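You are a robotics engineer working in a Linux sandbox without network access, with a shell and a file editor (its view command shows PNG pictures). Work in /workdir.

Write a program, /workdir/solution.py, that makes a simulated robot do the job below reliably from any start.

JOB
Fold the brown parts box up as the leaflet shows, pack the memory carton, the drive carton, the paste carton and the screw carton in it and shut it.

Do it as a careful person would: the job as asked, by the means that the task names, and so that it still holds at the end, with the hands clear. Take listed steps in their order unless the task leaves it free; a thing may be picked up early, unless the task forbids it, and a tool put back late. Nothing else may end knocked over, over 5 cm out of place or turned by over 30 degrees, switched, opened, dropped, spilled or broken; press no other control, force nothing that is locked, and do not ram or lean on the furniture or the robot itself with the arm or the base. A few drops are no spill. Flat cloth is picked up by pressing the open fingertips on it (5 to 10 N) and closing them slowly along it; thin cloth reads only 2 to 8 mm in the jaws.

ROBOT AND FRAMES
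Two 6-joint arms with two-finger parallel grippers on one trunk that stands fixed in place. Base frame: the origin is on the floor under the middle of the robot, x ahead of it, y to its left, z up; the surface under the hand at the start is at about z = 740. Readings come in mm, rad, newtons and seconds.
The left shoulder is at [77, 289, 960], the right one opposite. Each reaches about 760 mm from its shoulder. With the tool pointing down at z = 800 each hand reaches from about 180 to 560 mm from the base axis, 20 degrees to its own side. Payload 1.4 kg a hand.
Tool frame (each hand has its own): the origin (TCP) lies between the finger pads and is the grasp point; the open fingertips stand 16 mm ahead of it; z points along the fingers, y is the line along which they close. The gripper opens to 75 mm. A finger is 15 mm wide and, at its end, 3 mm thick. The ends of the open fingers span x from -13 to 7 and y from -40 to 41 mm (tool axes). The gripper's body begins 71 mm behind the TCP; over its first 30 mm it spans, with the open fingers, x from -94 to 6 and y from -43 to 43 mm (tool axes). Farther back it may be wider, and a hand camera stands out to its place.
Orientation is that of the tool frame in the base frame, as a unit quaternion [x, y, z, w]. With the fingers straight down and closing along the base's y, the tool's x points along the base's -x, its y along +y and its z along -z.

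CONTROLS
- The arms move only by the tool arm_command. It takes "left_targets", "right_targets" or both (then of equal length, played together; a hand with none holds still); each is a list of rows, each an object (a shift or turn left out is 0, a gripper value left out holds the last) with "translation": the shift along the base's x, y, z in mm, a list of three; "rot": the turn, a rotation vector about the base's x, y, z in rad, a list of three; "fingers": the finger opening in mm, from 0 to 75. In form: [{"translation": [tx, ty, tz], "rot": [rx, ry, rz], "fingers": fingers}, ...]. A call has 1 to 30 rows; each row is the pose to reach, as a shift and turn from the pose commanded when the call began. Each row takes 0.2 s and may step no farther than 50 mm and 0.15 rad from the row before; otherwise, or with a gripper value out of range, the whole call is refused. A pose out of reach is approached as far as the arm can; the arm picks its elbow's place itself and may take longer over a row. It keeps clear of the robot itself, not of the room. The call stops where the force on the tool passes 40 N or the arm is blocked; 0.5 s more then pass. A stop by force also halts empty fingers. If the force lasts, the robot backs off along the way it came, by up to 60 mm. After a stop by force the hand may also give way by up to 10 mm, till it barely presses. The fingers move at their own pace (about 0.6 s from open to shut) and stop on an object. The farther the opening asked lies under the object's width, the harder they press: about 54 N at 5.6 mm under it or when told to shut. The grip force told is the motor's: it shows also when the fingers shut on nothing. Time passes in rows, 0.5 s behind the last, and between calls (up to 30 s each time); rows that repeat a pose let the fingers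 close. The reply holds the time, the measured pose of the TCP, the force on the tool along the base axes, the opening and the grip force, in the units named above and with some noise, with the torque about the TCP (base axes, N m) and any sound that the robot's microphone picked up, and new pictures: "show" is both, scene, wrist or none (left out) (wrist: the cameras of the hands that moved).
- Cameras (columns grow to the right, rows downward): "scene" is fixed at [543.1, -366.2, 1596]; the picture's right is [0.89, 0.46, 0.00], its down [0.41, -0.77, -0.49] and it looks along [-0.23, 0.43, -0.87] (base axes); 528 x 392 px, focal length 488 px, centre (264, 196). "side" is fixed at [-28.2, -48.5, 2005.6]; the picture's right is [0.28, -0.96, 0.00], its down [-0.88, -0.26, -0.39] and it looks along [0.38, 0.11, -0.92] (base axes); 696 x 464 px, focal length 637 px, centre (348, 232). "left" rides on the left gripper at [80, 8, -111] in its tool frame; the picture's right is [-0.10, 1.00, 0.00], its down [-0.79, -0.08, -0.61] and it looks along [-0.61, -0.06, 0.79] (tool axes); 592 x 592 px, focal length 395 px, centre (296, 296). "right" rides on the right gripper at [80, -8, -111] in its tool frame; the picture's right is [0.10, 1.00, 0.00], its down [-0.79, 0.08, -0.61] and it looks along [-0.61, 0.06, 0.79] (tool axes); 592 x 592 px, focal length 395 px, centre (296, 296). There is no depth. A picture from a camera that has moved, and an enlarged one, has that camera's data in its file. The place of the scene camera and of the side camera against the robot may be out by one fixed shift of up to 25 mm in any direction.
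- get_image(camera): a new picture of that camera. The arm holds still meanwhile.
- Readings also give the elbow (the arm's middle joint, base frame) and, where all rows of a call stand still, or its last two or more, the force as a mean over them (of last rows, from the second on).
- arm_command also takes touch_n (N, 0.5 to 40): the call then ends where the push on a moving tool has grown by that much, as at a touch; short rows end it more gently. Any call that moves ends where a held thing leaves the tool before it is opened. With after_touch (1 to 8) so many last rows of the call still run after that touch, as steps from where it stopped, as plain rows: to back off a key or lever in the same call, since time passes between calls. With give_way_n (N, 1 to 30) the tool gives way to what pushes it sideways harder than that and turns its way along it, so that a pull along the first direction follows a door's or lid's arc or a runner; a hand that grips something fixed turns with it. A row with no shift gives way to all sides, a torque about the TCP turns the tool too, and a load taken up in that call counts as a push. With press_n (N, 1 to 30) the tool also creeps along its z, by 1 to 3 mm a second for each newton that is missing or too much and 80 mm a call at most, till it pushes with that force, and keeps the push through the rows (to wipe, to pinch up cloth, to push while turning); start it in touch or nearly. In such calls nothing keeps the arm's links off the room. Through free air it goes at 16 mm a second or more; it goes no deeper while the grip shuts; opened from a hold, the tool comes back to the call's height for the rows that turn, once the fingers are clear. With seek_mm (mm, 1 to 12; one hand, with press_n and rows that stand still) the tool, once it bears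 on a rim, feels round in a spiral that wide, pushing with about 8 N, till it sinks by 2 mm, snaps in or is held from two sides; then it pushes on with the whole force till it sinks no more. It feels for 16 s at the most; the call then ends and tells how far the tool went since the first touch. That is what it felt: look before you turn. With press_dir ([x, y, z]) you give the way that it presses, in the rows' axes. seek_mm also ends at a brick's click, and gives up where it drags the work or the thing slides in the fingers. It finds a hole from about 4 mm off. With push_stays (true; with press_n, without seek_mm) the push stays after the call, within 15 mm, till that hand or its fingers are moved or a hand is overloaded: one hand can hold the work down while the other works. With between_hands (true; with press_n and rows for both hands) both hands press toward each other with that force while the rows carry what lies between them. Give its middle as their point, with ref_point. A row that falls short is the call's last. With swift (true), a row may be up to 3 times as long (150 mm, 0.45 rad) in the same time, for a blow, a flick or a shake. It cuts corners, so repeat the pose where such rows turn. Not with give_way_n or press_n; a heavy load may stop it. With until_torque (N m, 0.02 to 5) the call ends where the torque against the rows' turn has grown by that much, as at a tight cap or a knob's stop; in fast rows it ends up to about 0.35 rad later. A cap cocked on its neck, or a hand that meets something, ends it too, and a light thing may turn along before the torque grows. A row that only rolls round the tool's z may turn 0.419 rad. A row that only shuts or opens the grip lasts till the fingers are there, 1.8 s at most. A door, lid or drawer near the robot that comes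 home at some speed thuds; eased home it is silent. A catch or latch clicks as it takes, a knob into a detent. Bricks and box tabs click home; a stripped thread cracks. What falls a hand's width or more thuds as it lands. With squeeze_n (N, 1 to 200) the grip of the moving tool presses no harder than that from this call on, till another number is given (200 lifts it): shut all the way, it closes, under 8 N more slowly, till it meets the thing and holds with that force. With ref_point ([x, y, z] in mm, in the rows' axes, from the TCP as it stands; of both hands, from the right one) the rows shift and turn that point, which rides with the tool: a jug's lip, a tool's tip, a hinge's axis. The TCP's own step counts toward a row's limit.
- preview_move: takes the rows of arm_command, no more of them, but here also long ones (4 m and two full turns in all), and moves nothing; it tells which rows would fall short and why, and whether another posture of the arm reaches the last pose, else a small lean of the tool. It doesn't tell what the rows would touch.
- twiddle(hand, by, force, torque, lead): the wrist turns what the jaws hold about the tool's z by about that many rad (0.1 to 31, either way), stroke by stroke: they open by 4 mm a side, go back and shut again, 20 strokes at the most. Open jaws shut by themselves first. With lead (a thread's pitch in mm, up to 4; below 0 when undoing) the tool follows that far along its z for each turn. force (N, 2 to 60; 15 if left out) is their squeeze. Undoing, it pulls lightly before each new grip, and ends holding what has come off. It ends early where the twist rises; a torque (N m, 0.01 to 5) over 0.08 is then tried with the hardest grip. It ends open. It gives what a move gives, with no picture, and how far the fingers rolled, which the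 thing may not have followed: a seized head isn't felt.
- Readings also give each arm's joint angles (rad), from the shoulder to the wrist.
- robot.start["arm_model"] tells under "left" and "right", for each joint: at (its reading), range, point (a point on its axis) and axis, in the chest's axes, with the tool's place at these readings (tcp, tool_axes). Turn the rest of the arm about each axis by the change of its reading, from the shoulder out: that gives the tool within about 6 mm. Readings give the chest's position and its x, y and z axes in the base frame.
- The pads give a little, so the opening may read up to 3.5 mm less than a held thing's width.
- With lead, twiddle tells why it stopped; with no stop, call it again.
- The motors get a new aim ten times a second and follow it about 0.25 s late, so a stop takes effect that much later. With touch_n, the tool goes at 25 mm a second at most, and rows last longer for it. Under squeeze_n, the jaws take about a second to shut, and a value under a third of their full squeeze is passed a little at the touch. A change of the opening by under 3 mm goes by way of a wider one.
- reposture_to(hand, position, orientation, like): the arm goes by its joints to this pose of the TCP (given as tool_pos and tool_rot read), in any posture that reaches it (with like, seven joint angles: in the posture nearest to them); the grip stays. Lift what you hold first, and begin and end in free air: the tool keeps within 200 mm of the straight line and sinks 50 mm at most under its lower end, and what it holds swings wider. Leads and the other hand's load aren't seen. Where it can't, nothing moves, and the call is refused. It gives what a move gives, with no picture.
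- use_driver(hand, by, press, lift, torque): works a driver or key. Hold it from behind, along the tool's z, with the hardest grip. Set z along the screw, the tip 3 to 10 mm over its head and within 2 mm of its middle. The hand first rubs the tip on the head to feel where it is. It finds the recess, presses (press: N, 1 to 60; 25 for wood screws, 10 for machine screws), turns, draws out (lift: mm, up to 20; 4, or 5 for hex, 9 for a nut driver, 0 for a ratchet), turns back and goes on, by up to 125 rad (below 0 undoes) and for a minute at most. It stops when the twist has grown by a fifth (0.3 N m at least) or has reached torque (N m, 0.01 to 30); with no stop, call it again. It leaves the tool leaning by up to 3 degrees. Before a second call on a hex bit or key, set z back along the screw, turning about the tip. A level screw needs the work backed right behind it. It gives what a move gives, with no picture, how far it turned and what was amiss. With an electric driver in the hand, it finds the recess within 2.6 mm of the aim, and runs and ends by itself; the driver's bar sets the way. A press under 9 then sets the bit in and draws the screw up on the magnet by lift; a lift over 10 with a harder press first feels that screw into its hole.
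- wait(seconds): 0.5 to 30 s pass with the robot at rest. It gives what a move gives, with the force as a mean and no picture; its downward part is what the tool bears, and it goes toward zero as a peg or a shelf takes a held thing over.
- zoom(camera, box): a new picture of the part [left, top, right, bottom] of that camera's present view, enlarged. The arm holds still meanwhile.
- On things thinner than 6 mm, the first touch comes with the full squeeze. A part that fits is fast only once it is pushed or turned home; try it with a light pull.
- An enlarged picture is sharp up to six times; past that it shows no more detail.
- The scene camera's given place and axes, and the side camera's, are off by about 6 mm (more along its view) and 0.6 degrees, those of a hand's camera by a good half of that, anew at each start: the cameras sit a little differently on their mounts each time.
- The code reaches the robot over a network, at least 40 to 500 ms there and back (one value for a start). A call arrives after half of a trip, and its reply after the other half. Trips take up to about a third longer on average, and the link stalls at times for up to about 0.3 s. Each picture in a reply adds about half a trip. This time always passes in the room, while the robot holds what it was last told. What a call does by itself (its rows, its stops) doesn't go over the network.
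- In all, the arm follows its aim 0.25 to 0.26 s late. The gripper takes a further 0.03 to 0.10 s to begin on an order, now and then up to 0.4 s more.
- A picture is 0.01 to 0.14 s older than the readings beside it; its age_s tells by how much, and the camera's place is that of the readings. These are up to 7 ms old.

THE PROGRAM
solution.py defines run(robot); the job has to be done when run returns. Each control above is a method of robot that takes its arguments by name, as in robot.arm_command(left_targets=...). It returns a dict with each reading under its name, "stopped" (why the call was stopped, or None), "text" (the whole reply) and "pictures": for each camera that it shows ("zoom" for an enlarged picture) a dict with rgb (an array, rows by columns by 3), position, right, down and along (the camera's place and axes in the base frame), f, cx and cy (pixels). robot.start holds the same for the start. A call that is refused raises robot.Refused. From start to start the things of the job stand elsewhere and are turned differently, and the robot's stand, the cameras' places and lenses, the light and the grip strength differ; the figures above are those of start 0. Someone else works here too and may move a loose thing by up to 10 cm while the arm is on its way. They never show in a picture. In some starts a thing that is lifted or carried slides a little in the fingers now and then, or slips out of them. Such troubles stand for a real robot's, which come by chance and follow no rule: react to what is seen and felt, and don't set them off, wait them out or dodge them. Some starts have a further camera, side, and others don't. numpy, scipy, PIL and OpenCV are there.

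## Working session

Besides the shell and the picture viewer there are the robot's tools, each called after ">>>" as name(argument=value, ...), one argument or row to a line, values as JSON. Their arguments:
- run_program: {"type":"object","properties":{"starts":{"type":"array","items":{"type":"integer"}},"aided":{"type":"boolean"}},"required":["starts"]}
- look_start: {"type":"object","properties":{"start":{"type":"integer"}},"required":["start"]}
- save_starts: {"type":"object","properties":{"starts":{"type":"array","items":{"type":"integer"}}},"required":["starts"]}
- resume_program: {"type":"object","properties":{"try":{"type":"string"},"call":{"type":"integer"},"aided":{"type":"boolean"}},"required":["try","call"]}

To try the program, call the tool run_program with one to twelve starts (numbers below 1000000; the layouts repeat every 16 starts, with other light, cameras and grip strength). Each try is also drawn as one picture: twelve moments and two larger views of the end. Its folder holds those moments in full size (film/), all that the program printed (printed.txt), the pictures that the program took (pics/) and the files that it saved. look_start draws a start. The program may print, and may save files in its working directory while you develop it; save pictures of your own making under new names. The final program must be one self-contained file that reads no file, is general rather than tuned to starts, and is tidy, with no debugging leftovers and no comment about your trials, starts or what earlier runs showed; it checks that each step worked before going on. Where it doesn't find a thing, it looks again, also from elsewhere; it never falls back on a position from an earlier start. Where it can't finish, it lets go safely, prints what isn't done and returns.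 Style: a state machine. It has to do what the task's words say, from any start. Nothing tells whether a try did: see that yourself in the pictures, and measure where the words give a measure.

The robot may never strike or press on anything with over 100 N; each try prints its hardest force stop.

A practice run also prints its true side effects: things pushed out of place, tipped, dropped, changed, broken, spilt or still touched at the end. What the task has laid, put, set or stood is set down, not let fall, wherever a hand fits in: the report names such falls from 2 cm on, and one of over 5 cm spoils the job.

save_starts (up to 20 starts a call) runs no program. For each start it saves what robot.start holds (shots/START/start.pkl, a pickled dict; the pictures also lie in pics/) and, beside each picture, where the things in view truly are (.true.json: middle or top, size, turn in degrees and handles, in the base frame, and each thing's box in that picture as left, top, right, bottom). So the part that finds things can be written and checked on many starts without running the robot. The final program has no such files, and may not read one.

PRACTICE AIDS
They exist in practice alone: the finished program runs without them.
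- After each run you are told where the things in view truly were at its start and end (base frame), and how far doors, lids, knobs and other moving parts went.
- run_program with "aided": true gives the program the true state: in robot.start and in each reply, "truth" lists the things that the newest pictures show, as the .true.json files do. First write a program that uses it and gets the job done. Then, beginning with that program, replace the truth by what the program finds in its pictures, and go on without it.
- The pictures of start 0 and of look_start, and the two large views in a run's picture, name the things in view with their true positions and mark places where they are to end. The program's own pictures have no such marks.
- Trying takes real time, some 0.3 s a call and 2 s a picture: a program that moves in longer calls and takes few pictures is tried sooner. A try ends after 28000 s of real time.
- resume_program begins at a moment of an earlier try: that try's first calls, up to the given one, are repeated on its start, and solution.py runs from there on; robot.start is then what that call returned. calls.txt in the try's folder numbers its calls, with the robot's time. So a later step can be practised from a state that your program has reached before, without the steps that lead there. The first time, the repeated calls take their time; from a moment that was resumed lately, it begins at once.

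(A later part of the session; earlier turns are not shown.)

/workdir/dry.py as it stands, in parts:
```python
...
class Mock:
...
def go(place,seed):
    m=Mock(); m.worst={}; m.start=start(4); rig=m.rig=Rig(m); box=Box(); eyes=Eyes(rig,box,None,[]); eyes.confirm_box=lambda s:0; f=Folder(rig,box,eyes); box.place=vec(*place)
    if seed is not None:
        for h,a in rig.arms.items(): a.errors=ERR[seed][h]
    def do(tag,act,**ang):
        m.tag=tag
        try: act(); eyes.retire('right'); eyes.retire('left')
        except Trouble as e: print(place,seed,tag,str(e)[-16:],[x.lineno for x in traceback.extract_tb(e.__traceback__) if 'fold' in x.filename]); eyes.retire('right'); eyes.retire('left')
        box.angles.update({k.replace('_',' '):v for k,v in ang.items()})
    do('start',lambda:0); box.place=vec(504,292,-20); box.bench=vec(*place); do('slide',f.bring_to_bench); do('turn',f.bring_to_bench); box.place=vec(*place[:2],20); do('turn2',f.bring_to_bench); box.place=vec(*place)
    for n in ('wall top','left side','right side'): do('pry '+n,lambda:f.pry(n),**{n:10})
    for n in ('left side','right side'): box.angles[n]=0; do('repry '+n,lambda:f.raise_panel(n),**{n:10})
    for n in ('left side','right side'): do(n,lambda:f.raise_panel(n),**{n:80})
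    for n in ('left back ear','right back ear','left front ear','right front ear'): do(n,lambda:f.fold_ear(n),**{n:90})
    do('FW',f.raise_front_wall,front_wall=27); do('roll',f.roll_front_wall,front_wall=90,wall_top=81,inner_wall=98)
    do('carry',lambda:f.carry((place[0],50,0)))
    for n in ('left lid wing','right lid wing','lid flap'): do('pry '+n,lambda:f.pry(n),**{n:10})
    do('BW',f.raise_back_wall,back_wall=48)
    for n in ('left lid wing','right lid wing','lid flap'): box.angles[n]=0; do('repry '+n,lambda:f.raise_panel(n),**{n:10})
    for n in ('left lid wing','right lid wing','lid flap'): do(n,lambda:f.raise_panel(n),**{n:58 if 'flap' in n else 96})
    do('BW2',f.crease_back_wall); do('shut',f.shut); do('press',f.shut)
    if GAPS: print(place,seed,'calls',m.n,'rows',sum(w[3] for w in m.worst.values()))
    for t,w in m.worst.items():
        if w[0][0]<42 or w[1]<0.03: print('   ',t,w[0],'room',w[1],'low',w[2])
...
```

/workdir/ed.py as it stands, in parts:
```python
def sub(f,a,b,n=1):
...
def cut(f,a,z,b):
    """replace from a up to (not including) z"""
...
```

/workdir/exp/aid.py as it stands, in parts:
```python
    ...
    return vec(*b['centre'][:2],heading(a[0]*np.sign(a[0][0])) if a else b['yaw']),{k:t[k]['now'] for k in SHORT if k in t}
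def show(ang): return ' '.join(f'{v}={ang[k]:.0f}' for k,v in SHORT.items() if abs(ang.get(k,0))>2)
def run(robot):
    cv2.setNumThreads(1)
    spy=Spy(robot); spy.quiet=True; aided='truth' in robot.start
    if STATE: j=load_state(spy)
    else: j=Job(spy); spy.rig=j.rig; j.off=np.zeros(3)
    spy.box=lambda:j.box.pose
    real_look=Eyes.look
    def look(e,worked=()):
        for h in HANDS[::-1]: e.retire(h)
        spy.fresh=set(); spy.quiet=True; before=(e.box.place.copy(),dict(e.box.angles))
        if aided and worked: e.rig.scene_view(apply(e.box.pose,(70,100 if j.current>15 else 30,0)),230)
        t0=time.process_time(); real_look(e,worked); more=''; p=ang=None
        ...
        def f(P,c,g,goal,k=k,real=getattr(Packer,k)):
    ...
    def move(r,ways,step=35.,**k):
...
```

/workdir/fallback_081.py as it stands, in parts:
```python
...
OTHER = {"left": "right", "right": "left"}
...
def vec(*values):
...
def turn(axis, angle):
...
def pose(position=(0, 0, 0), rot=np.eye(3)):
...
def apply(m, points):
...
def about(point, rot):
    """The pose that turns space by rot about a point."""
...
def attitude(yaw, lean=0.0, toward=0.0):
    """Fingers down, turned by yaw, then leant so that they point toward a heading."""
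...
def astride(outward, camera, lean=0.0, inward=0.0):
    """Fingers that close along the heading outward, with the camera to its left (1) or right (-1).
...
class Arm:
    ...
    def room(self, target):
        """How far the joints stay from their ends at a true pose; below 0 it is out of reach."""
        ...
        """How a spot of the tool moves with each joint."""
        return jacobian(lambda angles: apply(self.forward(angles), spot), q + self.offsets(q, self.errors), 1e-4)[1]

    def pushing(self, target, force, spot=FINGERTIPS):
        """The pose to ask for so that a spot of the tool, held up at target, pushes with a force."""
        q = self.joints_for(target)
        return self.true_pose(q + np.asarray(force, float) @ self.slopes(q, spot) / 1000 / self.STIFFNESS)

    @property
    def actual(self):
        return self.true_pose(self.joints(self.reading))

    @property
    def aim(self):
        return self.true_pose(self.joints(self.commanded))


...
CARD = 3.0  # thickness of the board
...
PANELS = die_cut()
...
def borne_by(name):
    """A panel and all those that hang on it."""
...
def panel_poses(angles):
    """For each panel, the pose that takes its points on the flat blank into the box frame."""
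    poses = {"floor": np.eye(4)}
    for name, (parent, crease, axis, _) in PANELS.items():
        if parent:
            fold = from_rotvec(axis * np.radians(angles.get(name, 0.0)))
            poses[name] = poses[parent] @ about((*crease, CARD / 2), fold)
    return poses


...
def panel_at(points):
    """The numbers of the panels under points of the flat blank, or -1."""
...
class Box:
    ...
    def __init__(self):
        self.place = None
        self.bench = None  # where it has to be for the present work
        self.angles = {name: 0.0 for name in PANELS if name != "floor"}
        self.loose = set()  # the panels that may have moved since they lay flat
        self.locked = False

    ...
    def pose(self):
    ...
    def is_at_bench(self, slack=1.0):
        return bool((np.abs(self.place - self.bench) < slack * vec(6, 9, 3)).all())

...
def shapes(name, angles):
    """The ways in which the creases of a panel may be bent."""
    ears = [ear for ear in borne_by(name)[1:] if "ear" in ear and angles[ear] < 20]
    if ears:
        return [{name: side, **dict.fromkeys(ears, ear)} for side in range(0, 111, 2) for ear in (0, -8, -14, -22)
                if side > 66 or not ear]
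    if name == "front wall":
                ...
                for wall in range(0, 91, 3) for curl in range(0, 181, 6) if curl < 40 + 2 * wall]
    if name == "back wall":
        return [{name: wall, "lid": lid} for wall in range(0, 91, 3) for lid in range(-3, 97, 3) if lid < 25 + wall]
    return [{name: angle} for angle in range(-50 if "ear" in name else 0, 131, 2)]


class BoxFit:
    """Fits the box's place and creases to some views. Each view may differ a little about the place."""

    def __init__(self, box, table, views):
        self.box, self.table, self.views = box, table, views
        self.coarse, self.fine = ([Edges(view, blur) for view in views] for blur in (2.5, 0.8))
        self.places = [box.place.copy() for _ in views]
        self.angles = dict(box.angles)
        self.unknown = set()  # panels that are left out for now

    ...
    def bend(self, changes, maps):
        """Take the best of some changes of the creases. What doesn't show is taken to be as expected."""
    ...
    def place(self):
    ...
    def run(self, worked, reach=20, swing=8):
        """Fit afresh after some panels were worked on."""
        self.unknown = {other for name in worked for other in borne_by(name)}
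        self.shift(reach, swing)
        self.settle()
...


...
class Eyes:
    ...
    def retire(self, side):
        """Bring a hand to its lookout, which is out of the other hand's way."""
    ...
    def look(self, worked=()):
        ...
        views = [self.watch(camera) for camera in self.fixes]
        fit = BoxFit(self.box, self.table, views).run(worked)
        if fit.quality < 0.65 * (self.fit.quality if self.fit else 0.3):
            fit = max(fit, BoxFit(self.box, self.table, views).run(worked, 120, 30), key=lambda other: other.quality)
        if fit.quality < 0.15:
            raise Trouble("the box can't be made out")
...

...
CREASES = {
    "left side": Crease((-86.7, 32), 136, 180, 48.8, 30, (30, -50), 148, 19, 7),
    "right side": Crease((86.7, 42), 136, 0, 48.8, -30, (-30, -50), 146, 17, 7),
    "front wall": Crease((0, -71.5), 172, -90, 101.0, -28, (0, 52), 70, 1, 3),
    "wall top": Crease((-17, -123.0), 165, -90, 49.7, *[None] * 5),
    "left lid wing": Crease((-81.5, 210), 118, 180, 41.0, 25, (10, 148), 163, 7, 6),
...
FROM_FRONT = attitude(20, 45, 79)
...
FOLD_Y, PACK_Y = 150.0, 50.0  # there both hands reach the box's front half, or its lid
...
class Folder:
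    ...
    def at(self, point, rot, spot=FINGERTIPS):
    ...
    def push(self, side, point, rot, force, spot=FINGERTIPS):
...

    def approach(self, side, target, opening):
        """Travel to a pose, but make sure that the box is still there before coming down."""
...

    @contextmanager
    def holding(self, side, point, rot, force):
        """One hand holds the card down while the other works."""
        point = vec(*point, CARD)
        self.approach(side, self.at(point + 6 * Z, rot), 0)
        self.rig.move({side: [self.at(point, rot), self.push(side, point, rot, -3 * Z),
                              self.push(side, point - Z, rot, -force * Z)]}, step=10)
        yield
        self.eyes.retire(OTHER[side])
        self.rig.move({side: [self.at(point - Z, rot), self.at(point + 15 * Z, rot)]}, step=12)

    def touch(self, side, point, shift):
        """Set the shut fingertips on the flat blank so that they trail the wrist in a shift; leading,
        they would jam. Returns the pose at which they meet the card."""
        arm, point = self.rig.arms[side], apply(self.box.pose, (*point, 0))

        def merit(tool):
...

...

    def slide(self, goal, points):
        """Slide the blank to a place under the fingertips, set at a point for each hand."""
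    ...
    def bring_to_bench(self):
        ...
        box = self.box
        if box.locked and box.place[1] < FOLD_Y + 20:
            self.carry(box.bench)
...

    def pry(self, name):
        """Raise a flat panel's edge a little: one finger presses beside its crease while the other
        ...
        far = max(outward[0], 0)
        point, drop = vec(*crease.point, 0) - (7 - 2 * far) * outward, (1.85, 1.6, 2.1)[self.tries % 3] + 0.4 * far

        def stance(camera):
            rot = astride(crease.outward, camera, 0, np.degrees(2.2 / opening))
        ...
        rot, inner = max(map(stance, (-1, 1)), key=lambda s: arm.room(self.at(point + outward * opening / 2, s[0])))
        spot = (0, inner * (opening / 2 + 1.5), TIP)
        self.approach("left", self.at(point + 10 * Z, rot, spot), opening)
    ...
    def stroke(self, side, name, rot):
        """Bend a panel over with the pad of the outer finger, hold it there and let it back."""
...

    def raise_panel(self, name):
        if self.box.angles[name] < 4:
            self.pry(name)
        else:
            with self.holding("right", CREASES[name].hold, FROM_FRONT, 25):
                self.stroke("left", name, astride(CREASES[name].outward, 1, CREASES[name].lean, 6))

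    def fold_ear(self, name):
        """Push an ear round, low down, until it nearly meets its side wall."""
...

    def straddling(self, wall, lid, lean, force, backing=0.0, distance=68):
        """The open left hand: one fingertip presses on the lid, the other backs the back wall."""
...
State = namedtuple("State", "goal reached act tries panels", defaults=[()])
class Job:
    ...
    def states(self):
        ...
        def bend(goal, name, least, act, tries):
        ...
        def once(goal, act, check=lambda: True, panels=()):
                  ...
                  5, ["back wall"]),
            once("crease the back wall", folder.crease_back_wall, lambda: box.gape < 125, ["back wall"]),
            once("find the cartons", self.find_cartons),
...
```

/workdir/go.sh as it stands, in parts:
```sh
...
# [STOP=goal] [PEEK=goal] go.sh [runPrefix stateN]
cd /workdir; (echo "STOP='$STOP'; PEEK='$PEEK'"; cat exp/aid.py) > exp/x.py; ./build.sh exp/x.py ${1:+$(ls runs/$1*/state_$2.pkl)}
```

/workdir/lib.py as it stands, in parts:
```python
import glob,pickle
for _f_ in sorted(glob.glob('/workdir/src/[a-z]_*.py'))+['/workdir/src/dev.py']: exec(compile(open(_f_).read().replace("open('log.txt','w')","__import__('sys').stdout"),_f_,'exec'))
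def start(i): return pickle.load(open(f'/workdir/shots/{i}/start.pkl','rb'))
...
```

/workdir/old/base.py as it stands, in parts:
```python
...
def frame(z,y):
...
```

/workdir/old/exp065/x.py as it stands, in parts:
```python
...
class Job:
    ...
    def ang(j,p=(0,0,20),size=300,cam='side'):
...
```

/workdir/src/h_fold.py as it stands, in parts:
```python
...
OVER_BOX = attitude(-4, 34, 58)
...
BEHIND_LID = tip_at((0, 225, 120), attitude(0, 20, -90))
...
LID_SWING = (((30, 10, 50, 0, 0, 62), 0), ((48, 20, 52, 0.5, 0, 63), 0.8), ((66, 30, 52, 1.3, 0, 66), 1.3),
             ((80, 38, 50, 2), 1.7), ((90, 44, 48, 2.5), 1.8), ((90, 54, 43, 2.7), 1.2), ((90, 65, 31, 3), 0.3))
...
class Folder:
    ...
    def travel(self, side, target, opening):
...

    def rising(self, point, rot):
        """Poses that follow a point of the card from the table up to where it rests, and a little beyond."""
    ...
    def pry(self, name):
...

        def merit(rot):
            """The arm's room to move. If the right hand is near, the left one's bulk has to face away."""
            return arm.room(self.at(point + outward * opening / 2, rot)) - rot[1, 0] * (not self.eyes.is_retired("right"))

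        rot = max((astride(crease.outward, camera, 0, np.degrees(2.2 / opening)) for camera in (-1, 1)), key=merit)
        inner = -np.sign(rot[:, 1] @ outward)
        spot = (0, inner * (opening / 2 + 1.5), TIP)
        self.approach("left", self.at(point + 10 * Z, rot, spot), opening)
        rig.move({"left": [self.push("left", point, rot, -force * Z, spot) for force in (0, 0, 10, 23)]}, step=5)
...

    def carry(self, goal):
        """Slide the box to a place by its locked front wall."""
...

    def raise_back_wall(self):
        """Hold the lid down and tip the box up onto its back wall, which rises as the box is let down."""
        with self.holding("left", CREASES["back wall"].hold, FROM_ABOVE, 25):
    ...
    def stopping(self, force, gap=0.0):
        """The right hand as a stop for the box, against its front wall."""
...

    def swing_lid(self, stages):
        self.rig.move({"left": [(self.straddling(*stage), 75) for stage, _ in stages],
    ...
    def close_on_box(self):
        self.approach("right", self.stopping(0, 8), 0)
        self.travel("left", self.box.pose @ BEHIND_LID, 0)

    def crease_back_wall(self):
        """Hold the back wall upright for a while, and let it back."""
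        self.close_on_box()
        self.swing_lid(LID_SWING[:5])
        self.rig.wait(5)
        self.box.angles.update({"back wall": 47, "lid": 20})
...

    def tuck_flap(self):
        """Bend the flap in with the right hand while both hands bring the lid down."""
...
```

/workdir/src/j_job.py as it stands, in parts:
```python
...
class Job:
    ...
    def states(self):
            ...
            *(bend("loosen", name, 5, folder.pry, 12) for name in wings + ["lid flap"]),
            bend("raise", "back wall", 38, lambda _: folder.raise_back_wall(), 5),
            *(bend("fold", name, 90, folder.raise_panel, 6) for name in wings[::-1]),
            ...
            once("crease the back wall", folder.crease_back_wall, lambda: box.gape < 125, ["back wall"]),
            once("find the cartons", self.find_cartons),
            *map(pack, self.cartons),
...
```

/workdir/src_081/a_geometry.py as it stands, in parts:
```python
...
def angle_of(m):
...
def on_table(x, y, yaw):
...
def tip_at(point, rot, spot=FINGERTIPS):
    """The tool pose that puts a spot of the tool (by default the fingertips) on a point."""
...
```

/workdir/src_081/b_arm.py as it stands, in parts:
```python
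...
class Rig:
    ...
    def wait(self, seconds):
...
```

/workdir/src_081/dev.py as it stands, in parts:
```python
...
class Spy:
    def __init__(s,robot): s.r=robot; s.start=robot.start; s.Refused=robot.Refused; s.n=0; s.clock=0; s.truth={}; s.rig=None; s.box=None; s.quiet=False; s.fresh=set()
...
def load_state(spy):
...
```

View /workdir/pics/m.png

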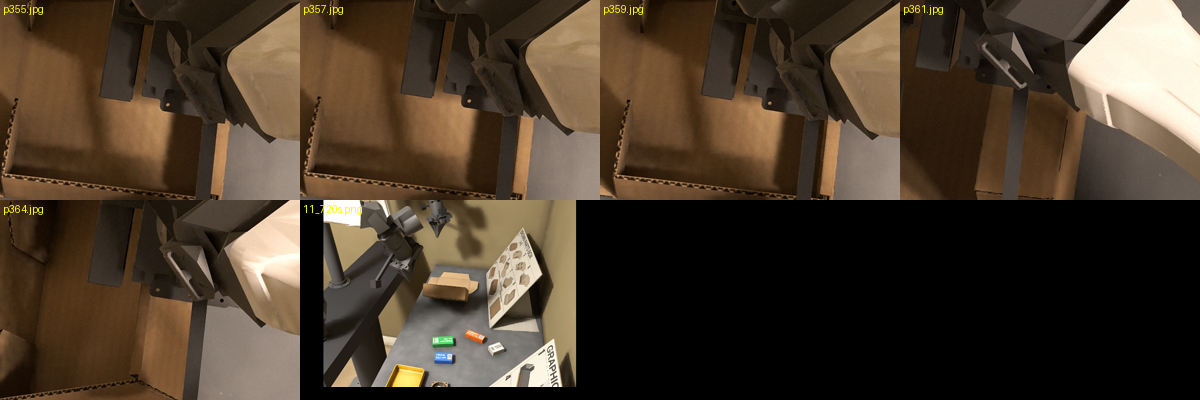

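```bash
cd /workdir
python3 - <<'E'
from ed import *
sub('d_','''    """For each panel, the pose that takes its points on the flat blank into the box frame."""
    poses = {"floor": np.eye(4)}
''','''    """For each panel, the pose that takes its points on the flat blank into the box frame.

    Where "tipped" is 1, the box lies on its back wall instead of its floor.
    """
    tilt = angles.get("tipped", 0) * angles.get("back wall", 0.0)
    poses = {"floor": about((*PANELS["back wall"][1], CARD / 2), turn(-X, tilt))}
''')
sub('d_','''self.angles = {name: 0.0 for name in PANELS if name != "floor"}''','''self.angles = {name: 0.0 for name in [*PANELS, "tipped"] if name != "floor"}''')
sub('d_','''    @property
    def curl(self):''','''    @property
    def tipped(self):
        return bool(self.angles["tipped"])

    @property
    def curl(self):''')
sub('d_','slack * vec(6, 9, 3))','slack * vec(6, 9, 30 if self.tipped else 3))')
sub('e_','''    def __init__(self, box, table, views):''','''    def __init__(self, box, table, views, tipped):''')
sub('e_','self.angles = dict(box.angles)','self.angles = {**box.angles, "tipped": tipped}')
sub('e_','''        self.unknown = {other for name in worked for other in borne_by(name)}
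''','''        self.unknown = {other for name in worked for other in PANELS
                        if (other in borne_by(name)) != (name == "back wall" and self.angles["tipped"])}
''')
sub('e_','''    if name == "back wall":
        return''','''    if name == "back wall" and angles["tipped"]:
        return [{name: wall, "lid": 0.0} for wall in range(20, 91, 2)]
    if name == "back wall":
        return''')
cut('g_','        fit = BoxFit(self.box, self.table, views).run(worked)','        if fit.quality < 0.15','''        stances = (0, 1) if "back wall" in worked and self.box.gape > 100 else (self.box.angles["tipped"],)
        fits = []
        for reach, swing in ((20, 8), (120, 30)):
            fits += [BoxFit(self.box, self.table, views, tipped).run(worked, reach, swing) for tipped in stances]
            fit = max(fits, key=lambda other: other.quality)
            if fit.quality > 0.65 * (self.fit.quality if self.fit else 0.3):
                break
''')
cut('h_','    def rising(','    def touch(','''    @contextmanager
    def holding(self, side, point, rot, force):
        """One hand holds the card down while the other works. A raised lid is followed down, which tips the box."""
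        point, angles = vec(*point, CARD), self.box.angles
        name = list(PANELS)[panel_at(point)]
        panels = [panel_poses({**angles, "back wall": share * (angles["back wall"] + 7), "lid": share * angles["lid"]})[name]
                  for share in np.linspace(1, 0, 6)]
        self.approach(side, self.at(apply(panels[0], point + 6 * Z), rot), 0)
        self.rig.move({side: [self.at(apply(panel, point), rot) for panel in panels]
                       + [self.push(side, point, rot, -3 * Z), self.push(side, point - Z, rot, -force * Z)]}, step=10)
        angles["tipped"] = int(name == "lid")
        yield
        self.eyes.retire(OTHER[side])
        self.rig.move({side: [self.at(point - Z, rot), self.at(point + 15 * Z, rot)]}, step=12)

''')
cut('h_','        def merit(rot):\n            """The arm','        spot = (0, inner * (opening / 2 + 1.5)','''        rot = max((astride(crease.outward, camera, 0, np.degrees(2.2 / opening)) for camera in (-1, 1)),
                  key=lambda rot: arm.room(self.at(point + outward * opening / 2, rot)))
        inner = -np.sign(rot[:, 1] @ outward)
''')
sub('h_','''0.4 * far

        rot = max''','''0.4 * far
        rot = max''')
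cut('h_','    def raise_panel','    def fold_ear','''    def raise_panel(self, name):
        if self.box.angles[name] < 4:
            self.pry(name)
        else:
            with self.holding("right", CREASES[name].hold, OVER_BOX if "lid" in name else FROM_FRONT, 25):
                self.stroke("left", name, astride(CREASES[name].outward, 1, CREASES[name].lean, 6))

''')
sub('h_','''        if box.locked and box.place[1] < FOLD_Y + 20:''','''        if box.tipped:
            self.slide((*box.bench[:2], box.place[2]), {"left": (0, 190)})
        elif box.locked and box.place[1] < FOLD_Y + 20:''')
sub('h_','''tip the box up onto its back wall, which rises as the box is let down."""''','''tip the box up onto its back wall. It stays tipped, with the lid on the table."""''')
sub('h_','''    def straddling(''','''    def stand_up(self):
        """Lift the lid by its left wing until the box is back on its floor."""
        rig, angles = self.rig, self.box.angles

        def lifting(angle):
            wing = panel_poses({"back wall": angle, "left lid wing": 97})["left lid wing"]
            rot = turn(wing[:3, 1], 7) @ attitude(-90, 0.3 * angle - 15, 90)
            return self.at(apply(wing, (-101.5, 208, CARD / 2)), rot, (0, 0, 10))

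        self.approach("left", lifting(0), 28)
        rig.move({"left": [0]}, squeeze_n=12)
        rig.move({"left": [lifting(angle) for angle in np.linspace(0, angles["back wall"] + 2, 7)[1:]]}, step=12)
        angles["tipped"] = 0
        rig.move({"left": [28, 28, rig.arms["left"].aim @ pose(-45 * Z)]})

    def straddling(''')
sub('j_','''            once("crease the back wall"''','''            State("stand the box on its floor", lambda: not box.tipped, folder.stand_up, 4, ["back wall"]),
            once("crease the back wall"''')
sub('j_','bend("raise", "back wall", 38,','bend("raise", "back wall", 34,')
s=open('exp/aid.py').read().replace("if STATE: j=load_state(spy)","if STATE: j=load_state(spy); j.box.angles.setdefault('tipped',0)")
open('exp/aid.py','w').write(s)
s=open('src/dev.py').read().replace("if abs(ang.get(k,0))>2)","if abs(ang.get(k,0))>2 and not(ang.get('back wall',0)>20 and v in 'LS RS LF RF FW WT IW'))+' tipped'*int(ang.get('tipped',0))")
open('src/dev.py','w').write(s)
s=open('dry.py').read().replace("do('BW2'","do('stand',f.stand_up); do('BW2'").replace("back_wall=48","back_wall=41")
open('dry.py','w').write(s)
E
GAPS=1 OMP_NUM_THREADS=1 timeout 550 python3 dry.py "[((440,158,2),3),((393,150,0),4)]"; STOP="find the cartons" PEEK="stand" ./go.sh 078_start96 345
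```

```text
(440, 158, 2) 3 calls 349 rows 2747
    FW (38, 'body', 'f2') room 0.206 low 47
    roll (27, 'f1', 'f2') room 0.383 low 47
    BW (35, 'j4', 'f2') room 0.078 low 61
    right lid wing (21, 'f1', 'j5') room 0.136 low 20
    lid flap (35, 'f1', 'j5') room 0.284 low 19
    shut (31, 'f1', 'body') room 0.113 low 58
(393, 150, 0) 4 calls 349 rows 2646
    roll (36, 'f1', 'f2') room 0.312 low 45
    BW (41, 'j4', 'f2') room 0.312 low 61
    left lid wing (35, 'f1', 'body') room 0.186 low 21
    right lid wing (22, 'body', 'j5') room 0.146 low 22
    lid flap (26, 'f1', 'body') room 0.267 low 20
```

>>> resume_program(
  try="078_start96",
  call=345,
  aided=true,
)

```text
start 96: the program ran to its end; ended at 955 s after 140 calls; force stops 1, the hardest at 44 N; side effects: none; picture: runs/082_start96/film.png
truly, at the start (base frame, mm): brown parts box middle [424.0, 154.0, 741.0], turned 2.0 degrees; memory carton middle [430.0, -137.0, 749.0], turned -165.0 degrees; brown parts box inside top [424.0, 155.0, 743.0], turned 2.0 degrees; drive carton middle [450.0, -212.0, 749.0], turned 9.0 degrees; paste carton middle [544.0, -87.0, 750.0], turned -18.0 degrees; screw carton middle [625.0, -134.0, 750.0], turned -144.0 degrees; thumb screw middle [333.0, -600.0, 789.0], turned -90.0 degrees; red shroud middle [375.0, -520.0, 787.0], turned -90.0 degrees; thumb screw middle [333.0, -440.0, 789.0], turned -90.0 degrees; black fan middle [375.0, -556.0, 775.0], turned -90.0 degrees; black fan middle [375.0, -484.0, 775.0], turned -90.0 degrees; thumb screw middle [417.0, -600.0, 789.0], turned -90.0 degrees; graphics card middle [371.0, -517.0, 766.0], turned -90.0 degrees; thumb screw middle [417.0, -440.0, 789.0], turned -90.0 degrees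; brown parts box left side middle [313.0, 150.0, 741.0], turned to 0.0 degrees (shut 90.0, open 0.0); brown parts box left front ear middle [316.0, 53.0, 742.0], turned to 0.0 degrees (shut 90.0, open 0.0)
truly, at the end (base frame, mm): brown parts box middle [286.0, 172.0, 741.0], turned -32.0 degrees; memory carton middle [423.0, -159.0, 749.0], turned 174.0 degrees; brown parts box inside top [287.0, 174.0, 743.0], turned -32.0 degrees; drive carton middle [450.0, -212.0, 749.0], turned 9.0 degrees; paste carton middle [544.0, -87.0, 750.0], turned -18.0 degrees; screw carton middle [625.0, -134.0, 750.0], turned -144.0 degrees; brown parts box lid flap middle [394.0, 345.0, 871.0], turned to 57.5 degrees (shut 90.0, open 0.0); brown parts box left lid wing middle [294.0, 347.0, 818.0], turned to 78.0 degrees (shut 90.0, open 0.0); brown parts box lid middle [372.0, 312.0, 803.0], turned to 32.1 degrees (shut 90.0, open 0.0); brown parts box right lid wing middle [434.0, 260.0, 818.0], turned to 98.1 degrees (shut 90.0, open 0.0); brown parts box left back ear middle [271.0, 262.0, 767.0], turned to 90.0 degrees (shut 90.0, open 0.0); brown parts box right back ear middle [372.0, 199.0, 767.0], turned to 89.0 degrees (shut 90.0, open 0.0); brown parts box back wall middle [336.0, 253.0, 748.0], turned to 15.1 degrees (shut 90.0, open 0.0); brown parts box left side middle [212.0, 218.0, 766.0], turned to 88.7 degrees (shut 90.0, open 0.0); brown parts box wall top middle [249.0, 114.0, 791.0], turned to 79.8 degrees (shut 90.0, open 0.0); brown parts box right side middle [359.0, 126.0, 766.0], turned to 88.7 degrees (shut 90.0, open 0.0)
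truly, parts that move: brown parts box left side turns from 90 (shut) to 0 (open) degrees: 0 at the start, 0 to 88.7 on the way, 88.7 at the end; brown parts box left front ear turns from 90 (shut) to 0 (open) degrees: 0 at the start, 0 to 89.6 on the way, 89.6 at the end; brown parts box wall top turns from 90 (shut) to 0 (open) degrees: 79.8 at the start, 79.8 to 80.2 on the way, 79.8 at the end; brown parts box left lid wing turns from 90 (shut) to 0 (open) degrees: 12.6 at the start, 12.6 to 163.5 on the way, 78 at the end; brown parts box front wall turns from 90 (shut) to 0 (open) degrees: 89.5 at the start, 89.5 to 90 on the way, 89.5 at the end; brown parts box inner wall turns from 90 (shut) to 0 (open) degrees: 99.2 at the start, 99.2 to 100.2 on the way, 99.2 at the end; brown parts box lid turns from 90 (shut) to 0 (open) degrees: -0 at the start, -1.6 to 76.6 on the way, 32.1 at the end; brown parts box left back ear turns from 90 (shut) to 0 (open) degrees: 91.5 at the start, 90 to 91.5 on the way, 90 at the end
```

```bash
cd /workdir && grep -n -v "^ #" runs/082_start96/log.txt | cut -c1-200; sed -n '/fold the lid flap ->/,/crease the back wall ->/p' runs/082_start96/log.txt | cut -c1-170
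```

```text
1:#348 0s loosen the lid flap -> [393.7  53.7   2.1] LS=90 RS=90 LF=90 RF=90 LB=92 RB=91 FW=90 WT=81 IW=98 FL=12 LW=10 RW=8 q0.43 t0 
16:#367 690s raise the back wall -> [393.6  52.3   2.3] LS=90 RS=90 LF=90 RF=90 LB=92 RB=91 FW=90 WT=81 IW=98 BW=38 FL=15 LW=14 RW=10 q0.35 t3 @~(-0,-15,0)
30:#385 734s fold the right lid wing -> [394.4  52.6   2.3] LS=90 RS=90 LF=90 RF=90 LB=92 RB=89 FW=90 WT=81 IW=98 BW=38 FL=15 LW=14 RW=98 q0.33 t3 @~(1,-15,0)
44:#403 782s fold the left lid wing -> [394.   52.6   2.3] LS=90 RS=90 LF=90 RF=90 LB=92 RB=89 FW=90 WT=81 IW=98 BW=38 FL=15 LW=97 RW=99 q0.34 t4 @~(0,-15,0)
58:#421 820s fold the lid flap -> [394.6  53.6   2.2] LS=90 RS=90 LF=90 RF=90 LB=92 RB=89 FW=90 WT=81 IW=98 BW=38 FL=60 LW=97 RW=99 q0.33 t4 FL~57 @~(1,-15,0)
67:#433 840s stand the box on its floor -> [413.9  33.4   8.8] LS=90 RS=90 LF=90 RF=90 LB=88 RB=88 FW=90 WT=81 IW=98 BW=31 FL=58 LW=81 RW=98 q0.38 t3 BW~34
76:#445 858s crease the back wall -> [398.3  47.8   0.8] LS=90 RS=90 LF=90 RF=90 LB=91 RB=89 FW=90 WT=81 IW=98 BW=33 FL=58 LW=77 RW=98 q0.36 t4 
83:   !#450 stopped in row 22 (left hand): the force on the tool passed its limit at 44 N (the readings are from after the stop); the commanded pose is now the measured one
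84:While trying to crease the back wall: a move of the left and right hand was cut short
89:While trying to crease the back wall: the box can't be made out
90:#465 905s crease the back wall -> [284.7 163.6 -31.1] LS=90 RS=90 LF=90 RF=90 LB=89 RB=88 FW=90 WT=81 IW=98 BW=14 LID=34 FL=57 LW=82 RW=98 q0.40 t18 @~(4,-1,1)
94:   !#468 right hand out of reach, approached as far as the arm can: row 2 (row 2: the arm would meet the robot's body; short by 13.0 mm and 0.0 rad)
95:While trying to crease the back wall: a move of the right hand was cut short
98:#475 936s crease the back wall -> [284.5 163.6 -31.2] LS=90 RS=90 LF=90 RF=90 LB=90 RB=88 FW=90 WT=81 IW=98 BW=14 LID=34 FL=57 LW=82 RW=98 q0.40 t3 @~(3,-1,1)
102:   !#478 right hand out of reach, approached as far as the arm can: row 2 (row 2: the arm would meet the robot's body; short by 11.0 mm and 0.0 rad)
103:While trying to crease the back wall: a move of the right hand was cut short
106:#485 954s crease the back wall -> [284.4 163.9 -31.2] LS=90 RS=90 LF=90 RF=90 LB=90 RB=88 FW=90 WT=81 IW=98 BW=14 LID=34 FL=57 LW=82 RW=98 q0.40 t4 @~(3,-1,1)
107:Not done: crease the back wall, find the cartons, pack the memory carton, pack the drive carton, pack the paste carton, pack the screw carton, see that all is in, shut the lid
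108:mem 310 cpu 65.329044694
#421 820s fold the lid flap -> [394.6  53.6   2.2] LS=90 RS=90 LF=90 RF=90 LB=92 RB=89 FW=90 WT=81 IW=98 BW=38 FL=60 LW=97 RW=99 q0.33 t4 FL~57 @~(1,-15,0)
 #422 828s l tip(-79.4,206.7,154.4) lag(0,0,2) F(-0,-1,1) g28.1/0 dz-3.3
 #423 T LS=89 LB=91 FW=90 WT=80 IW=99 BW=38 FL=57 LW=96 RW=98 (394,77,785,2,38)
 #424 829s l tip(-78.0,207.2,17.0) lag(2,1,2) F(-0,-0,2) g28.1/0 dz-3.3
 #425 832s l tip(-79.8,206.6,15.6) lag(-0,0,0) F(-0,-1,1) g2.6/14 dz-0.3
 #426 835s l tip(-80.9,164.4,98.0) lag(-1,1,-0) F(0,1,-2) g2.6/13 dz-0.2
 #427 T LS=89 LB=91 RB=90 FW=90 WT=80 BW=38 FL=57 LW=76 RW=98 (414,45,796,9,30)
 #428 837s l tip(-77.5,165.5,143.0) lag(-2,-0,-0) F(1,0,-2) g27.8/0 dz-2.7
 #429 840s l tip(-75.4,202.9,237.5) lag(-0,0,0) F(3,0,1) g0.0/41 dz0.0
#433 840s stand the box on its floor -> [413.9  33.4   8.8] LS=90 RS=90 LF=90 RF=90 LB=88 RB=88 FW=90 WT=81 IW=98 BW=31 FL=58 LW=81 RW=98 q0.38 t3 BW~34
 #434 847s r tip(-1.5,-68.6,76.2) lag(-1,-1,1) F(-4,-3,0) g30.0/0 dz-0.1
 #435 T LS=89 RS=89 LB=90 RB=90 FW=90 WT=80 IW=99 BW=34 FL=57 LW=78 (414,40,741,8,0)
 #436 848s r tip(0.3,-68.7,26.0) lag(0,-1,2) F(-1,-0,2) g30.0/0 dz-0.1
 #437 850s r tip(0.1,-68.7,25.5) lag(0,-1,2) F(1,1,1) g8.9/37 dz-0.0
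 #438 852s r tip(4.5,-69.6,25.6) lag(4,-2,2) F(1,-2,3) g8.9/36 dz-0.1
 #439 853s r tip(3.1,-69.0,25.2) lag(3,-1,1) F(1,1,2) g30.0/0 dz-0.1
 #440 855s r tip(2.6,-68.8,69.1) lag(-0,0,-1) F(0,0,-3) g30.0/0 dz-0.2
 #441 858s r tip(-73.3,-160.4,242.8) lag(2,-0,0) F(3,2,2) g0.0/42 dz-0.0
#445 858s crease the back wall -> [398.3  47.8   0.8] LS=90 RS=90 LF=90 RF=90 LB=91 RB=89 FW=90 WT=81 IW=98 BW=33 FL=58 LW=77 RW=98 q0.36 t4 
```

```bash
cd /workdir
python3 - <<'E'
from ed import *
cut('h_','    def stand_up(','    def straddling(','''    def raise_lid(self):
        """Push on the lid from behind, as far as the flap stays clear of the hand that holds the floor down."""
        def pushing(wall, lid, distance, lean, force):
            panel = panel_poses({"back wall": wall, "lid": lid})["lid"]
            return self.push("left", apply(panel, (0, 121 + distance, -2)), attitude(-10, lean, -85),
                             panel[:3, 2] * force)

        with self.holding("right", (-22, -12), attitude(0, 29, 100), 20):
            self.travel("left", self.at((0, 256, 62), attitude(-10, 22, -85)), 0)
            self.rig.move({"left": [pushing(*stage) for stage in (
                (19, 0, 112, 33, 0), (30, 3, 113, 40, 0), (44, 12, 114, 45, 0.5), (58, 24, 116, 45, 1.2),
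                (72, 31, 118, 45, 1.5), (82, 35, 119, 45, 1.8))]}, step=15)
            self.rig.wait(5)
            self.box.angles.update({"back wall": 45, "lid": 15})
            self.rig.move({"left": [pushing(65, 27, 118, 45, 0), pushing(48, 19, 116, 44, 0),
                                    pushing(35, 10, 115, 40, 0), self.box.pose @ BEHIND_LID]}, step=15)

''')
cut('h_','    def carry(','    def raise_back_wall','''    def carry(self, tipped=False):
        """Bring the box to the bench by its locked front wall, and leave it tipped or on its floor."""
        box = self.box

        def grip():
            floor = panel_poses(box.angles)["floor"]
            return tip_at(apply(floor, (0, -68, 24)), astride(-90, -1, -22 - angle_of(floor) / 4, -0.75 * angle_of(floor)))

        self.approach("right", box.pose @ grip(), 30 + 14 * box.tipped)
        self.rig.move({"right": [0]}, squeeze_n=30)
        places = np.linspace(box.place, box.bench, 8)
        box.place, box.angles["tipped"] = places[-1], int(tipped)
        self.rig.move({"right": [on_table(*place) @ grip() for place in places]}, step=15, swing=5)
        self.rig.move({"right": [30, 30]})
        self.rig.move({"right": [self.rig.arms["right"].aim @ pose(-45 * Z)]}, step=12)

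''')
sub('h_','''        if box.tipped:
            self.slide((*box.bench[:2], box.place[2]), {"left": (0, 190)})
        elif box.locked and box.place[1] < FOLD_Y + 20:
            self.carry(box.bench)''','''        if box.locked and box.place[1] < FOLD_Y + 20:
            self.carry(box.tipped)''')
sub('d_','slack * vec(6, 9, 30 if self.tipped else 3))','slack * vec(6, 9, 3))')
cut('h_','    def swing_lid(','    def tuck_flap','')
sub('h_','''            self.close_on_box()
            self.swing_lid(LID_SWING)
''','''            self.approach("right", self.stopping(0, 8), 0)
            self.travel("left", self.box.pose @ BEHIND_LID, 0)
            self.rig.move({"left": [(self.straddling(*stage), 75) for stage, _ in LID_SWING],
                           "right": [self.stopping(force) for _, force in LID_SWING]}, step=12)
''')
cut('j_','            State("stand the box','            once("find the cartons"','''            State("stand the box on its floor", lambda: not box.tipped, folder.carry, 4, ["back wall"]),
            State("raise the lid", lambda: box.gape < 130, folder.raise_lid, 4, ["back wall"]),
''')
s=open('dry.py').read().replace("do('stand',f.stand_up); do('BW2',f.crease_back_wall)","do('carry tipped',f.bring_to_bench); do('stand',f.carry); do('lid',f.raise_lid)").replace("do('carry',lambda:f.carry((place[0],50,0)))","box.bench=vec(place[0],place[1]-100,0); do('carry',f.carry)")
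open('dry.py','w').write(s)
E
grep -n "def show" src/dev.py exp/aid.py | cut -c1-80
GAPS=1 OMP_NUM_THREADS=1 timeout 550 python3 dry.py "[((440,158,2),3),((393,150,0),4),((442,160,2),0),((442,160,2),14)]"
```

```text
exp/aid.py:8:def show(ang): return ' '.join(f'{v}={ang[k]:.0f}' for k,v in SHORT
(440, 158, 2) 3 stand [431.  46. 862.] [321, 72]
(440, 158, 2) 3 calls 353 rows 2793
    FW (38, 'body', 'f2') room 0.206 low 47
    roll (27, 'f1', 'f2') room 0.383 low 47
    BW (37, 'j4', 'f2') room 0.155 low 61
    right lid wing (21, 'f1', 'j5') room 0.125 low 20
    lid flap (35, 'f1', 'j5') room 0.195 low 19
    stand (8, 'f2', 'j5') room 0.129 low 188
    shut (31, 'f1', 'body') room 0.1 low 58
(393, 150, 0) 4 calls 358 rows 2714
    roll (36, 'f1', 'f2') room 0.312 low 45
    BW (41, 'j4', 'f2') room 0.312 low 61
    left lid wing (35, 'f1', 'body') room 0.186 low 21
    right lid wing (22, 'body', 'j5') room 0.146 low 22
    lid flap (26, 'f1', 'body') room 0.267 low 20
    stand (0, 'body', 'j5') room 0.134 low 96
(442, 160, 2) 0 stand [433.  48. 862.] [321, 72]
(442, 160, 2) 0 calls 353 rows 2721
    start (88, 'f1', 'body') room 0.004 low 294
    FW (38, 'fore', 'j5') room 0.027 low 54
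    roll (30, 'f2', 'f2') room 0.349 low 54
    right lid wing (26, 'f1', 'j5') room 0.089 low 17
    lid flap (37, 'f1', 'j5') room 0.239 low 15
    stand (22, 'f2', 'j5') room 0.211 low 187
    shut (21, 'f1', 'body') room 0.127 low 54
(442, 160, 2) 14 stand [433.  48. 862.] [321, 72]
(442, 160, 2) 14 calls 353 rows 2721
    start (85, 'f1', 'body') room -0.005 low 295
    right front ear (39, 'body', 'cam') room 0.016 low 50
    FW (38, 'body', 'f2') room 0.03 low 51
    roll (31, 'f1', 'body') room 0.358 low 51
    right lid wing (23, 'f1', 'j5') room 0.097 low 16
    lid flap (32, 'f1', 'j5') room 0.205 low 14
    stand (18, 'f2', 'j5') room 0.127 low 188
    shut (22, 'f1', 'body') room 0.121 low 54
```

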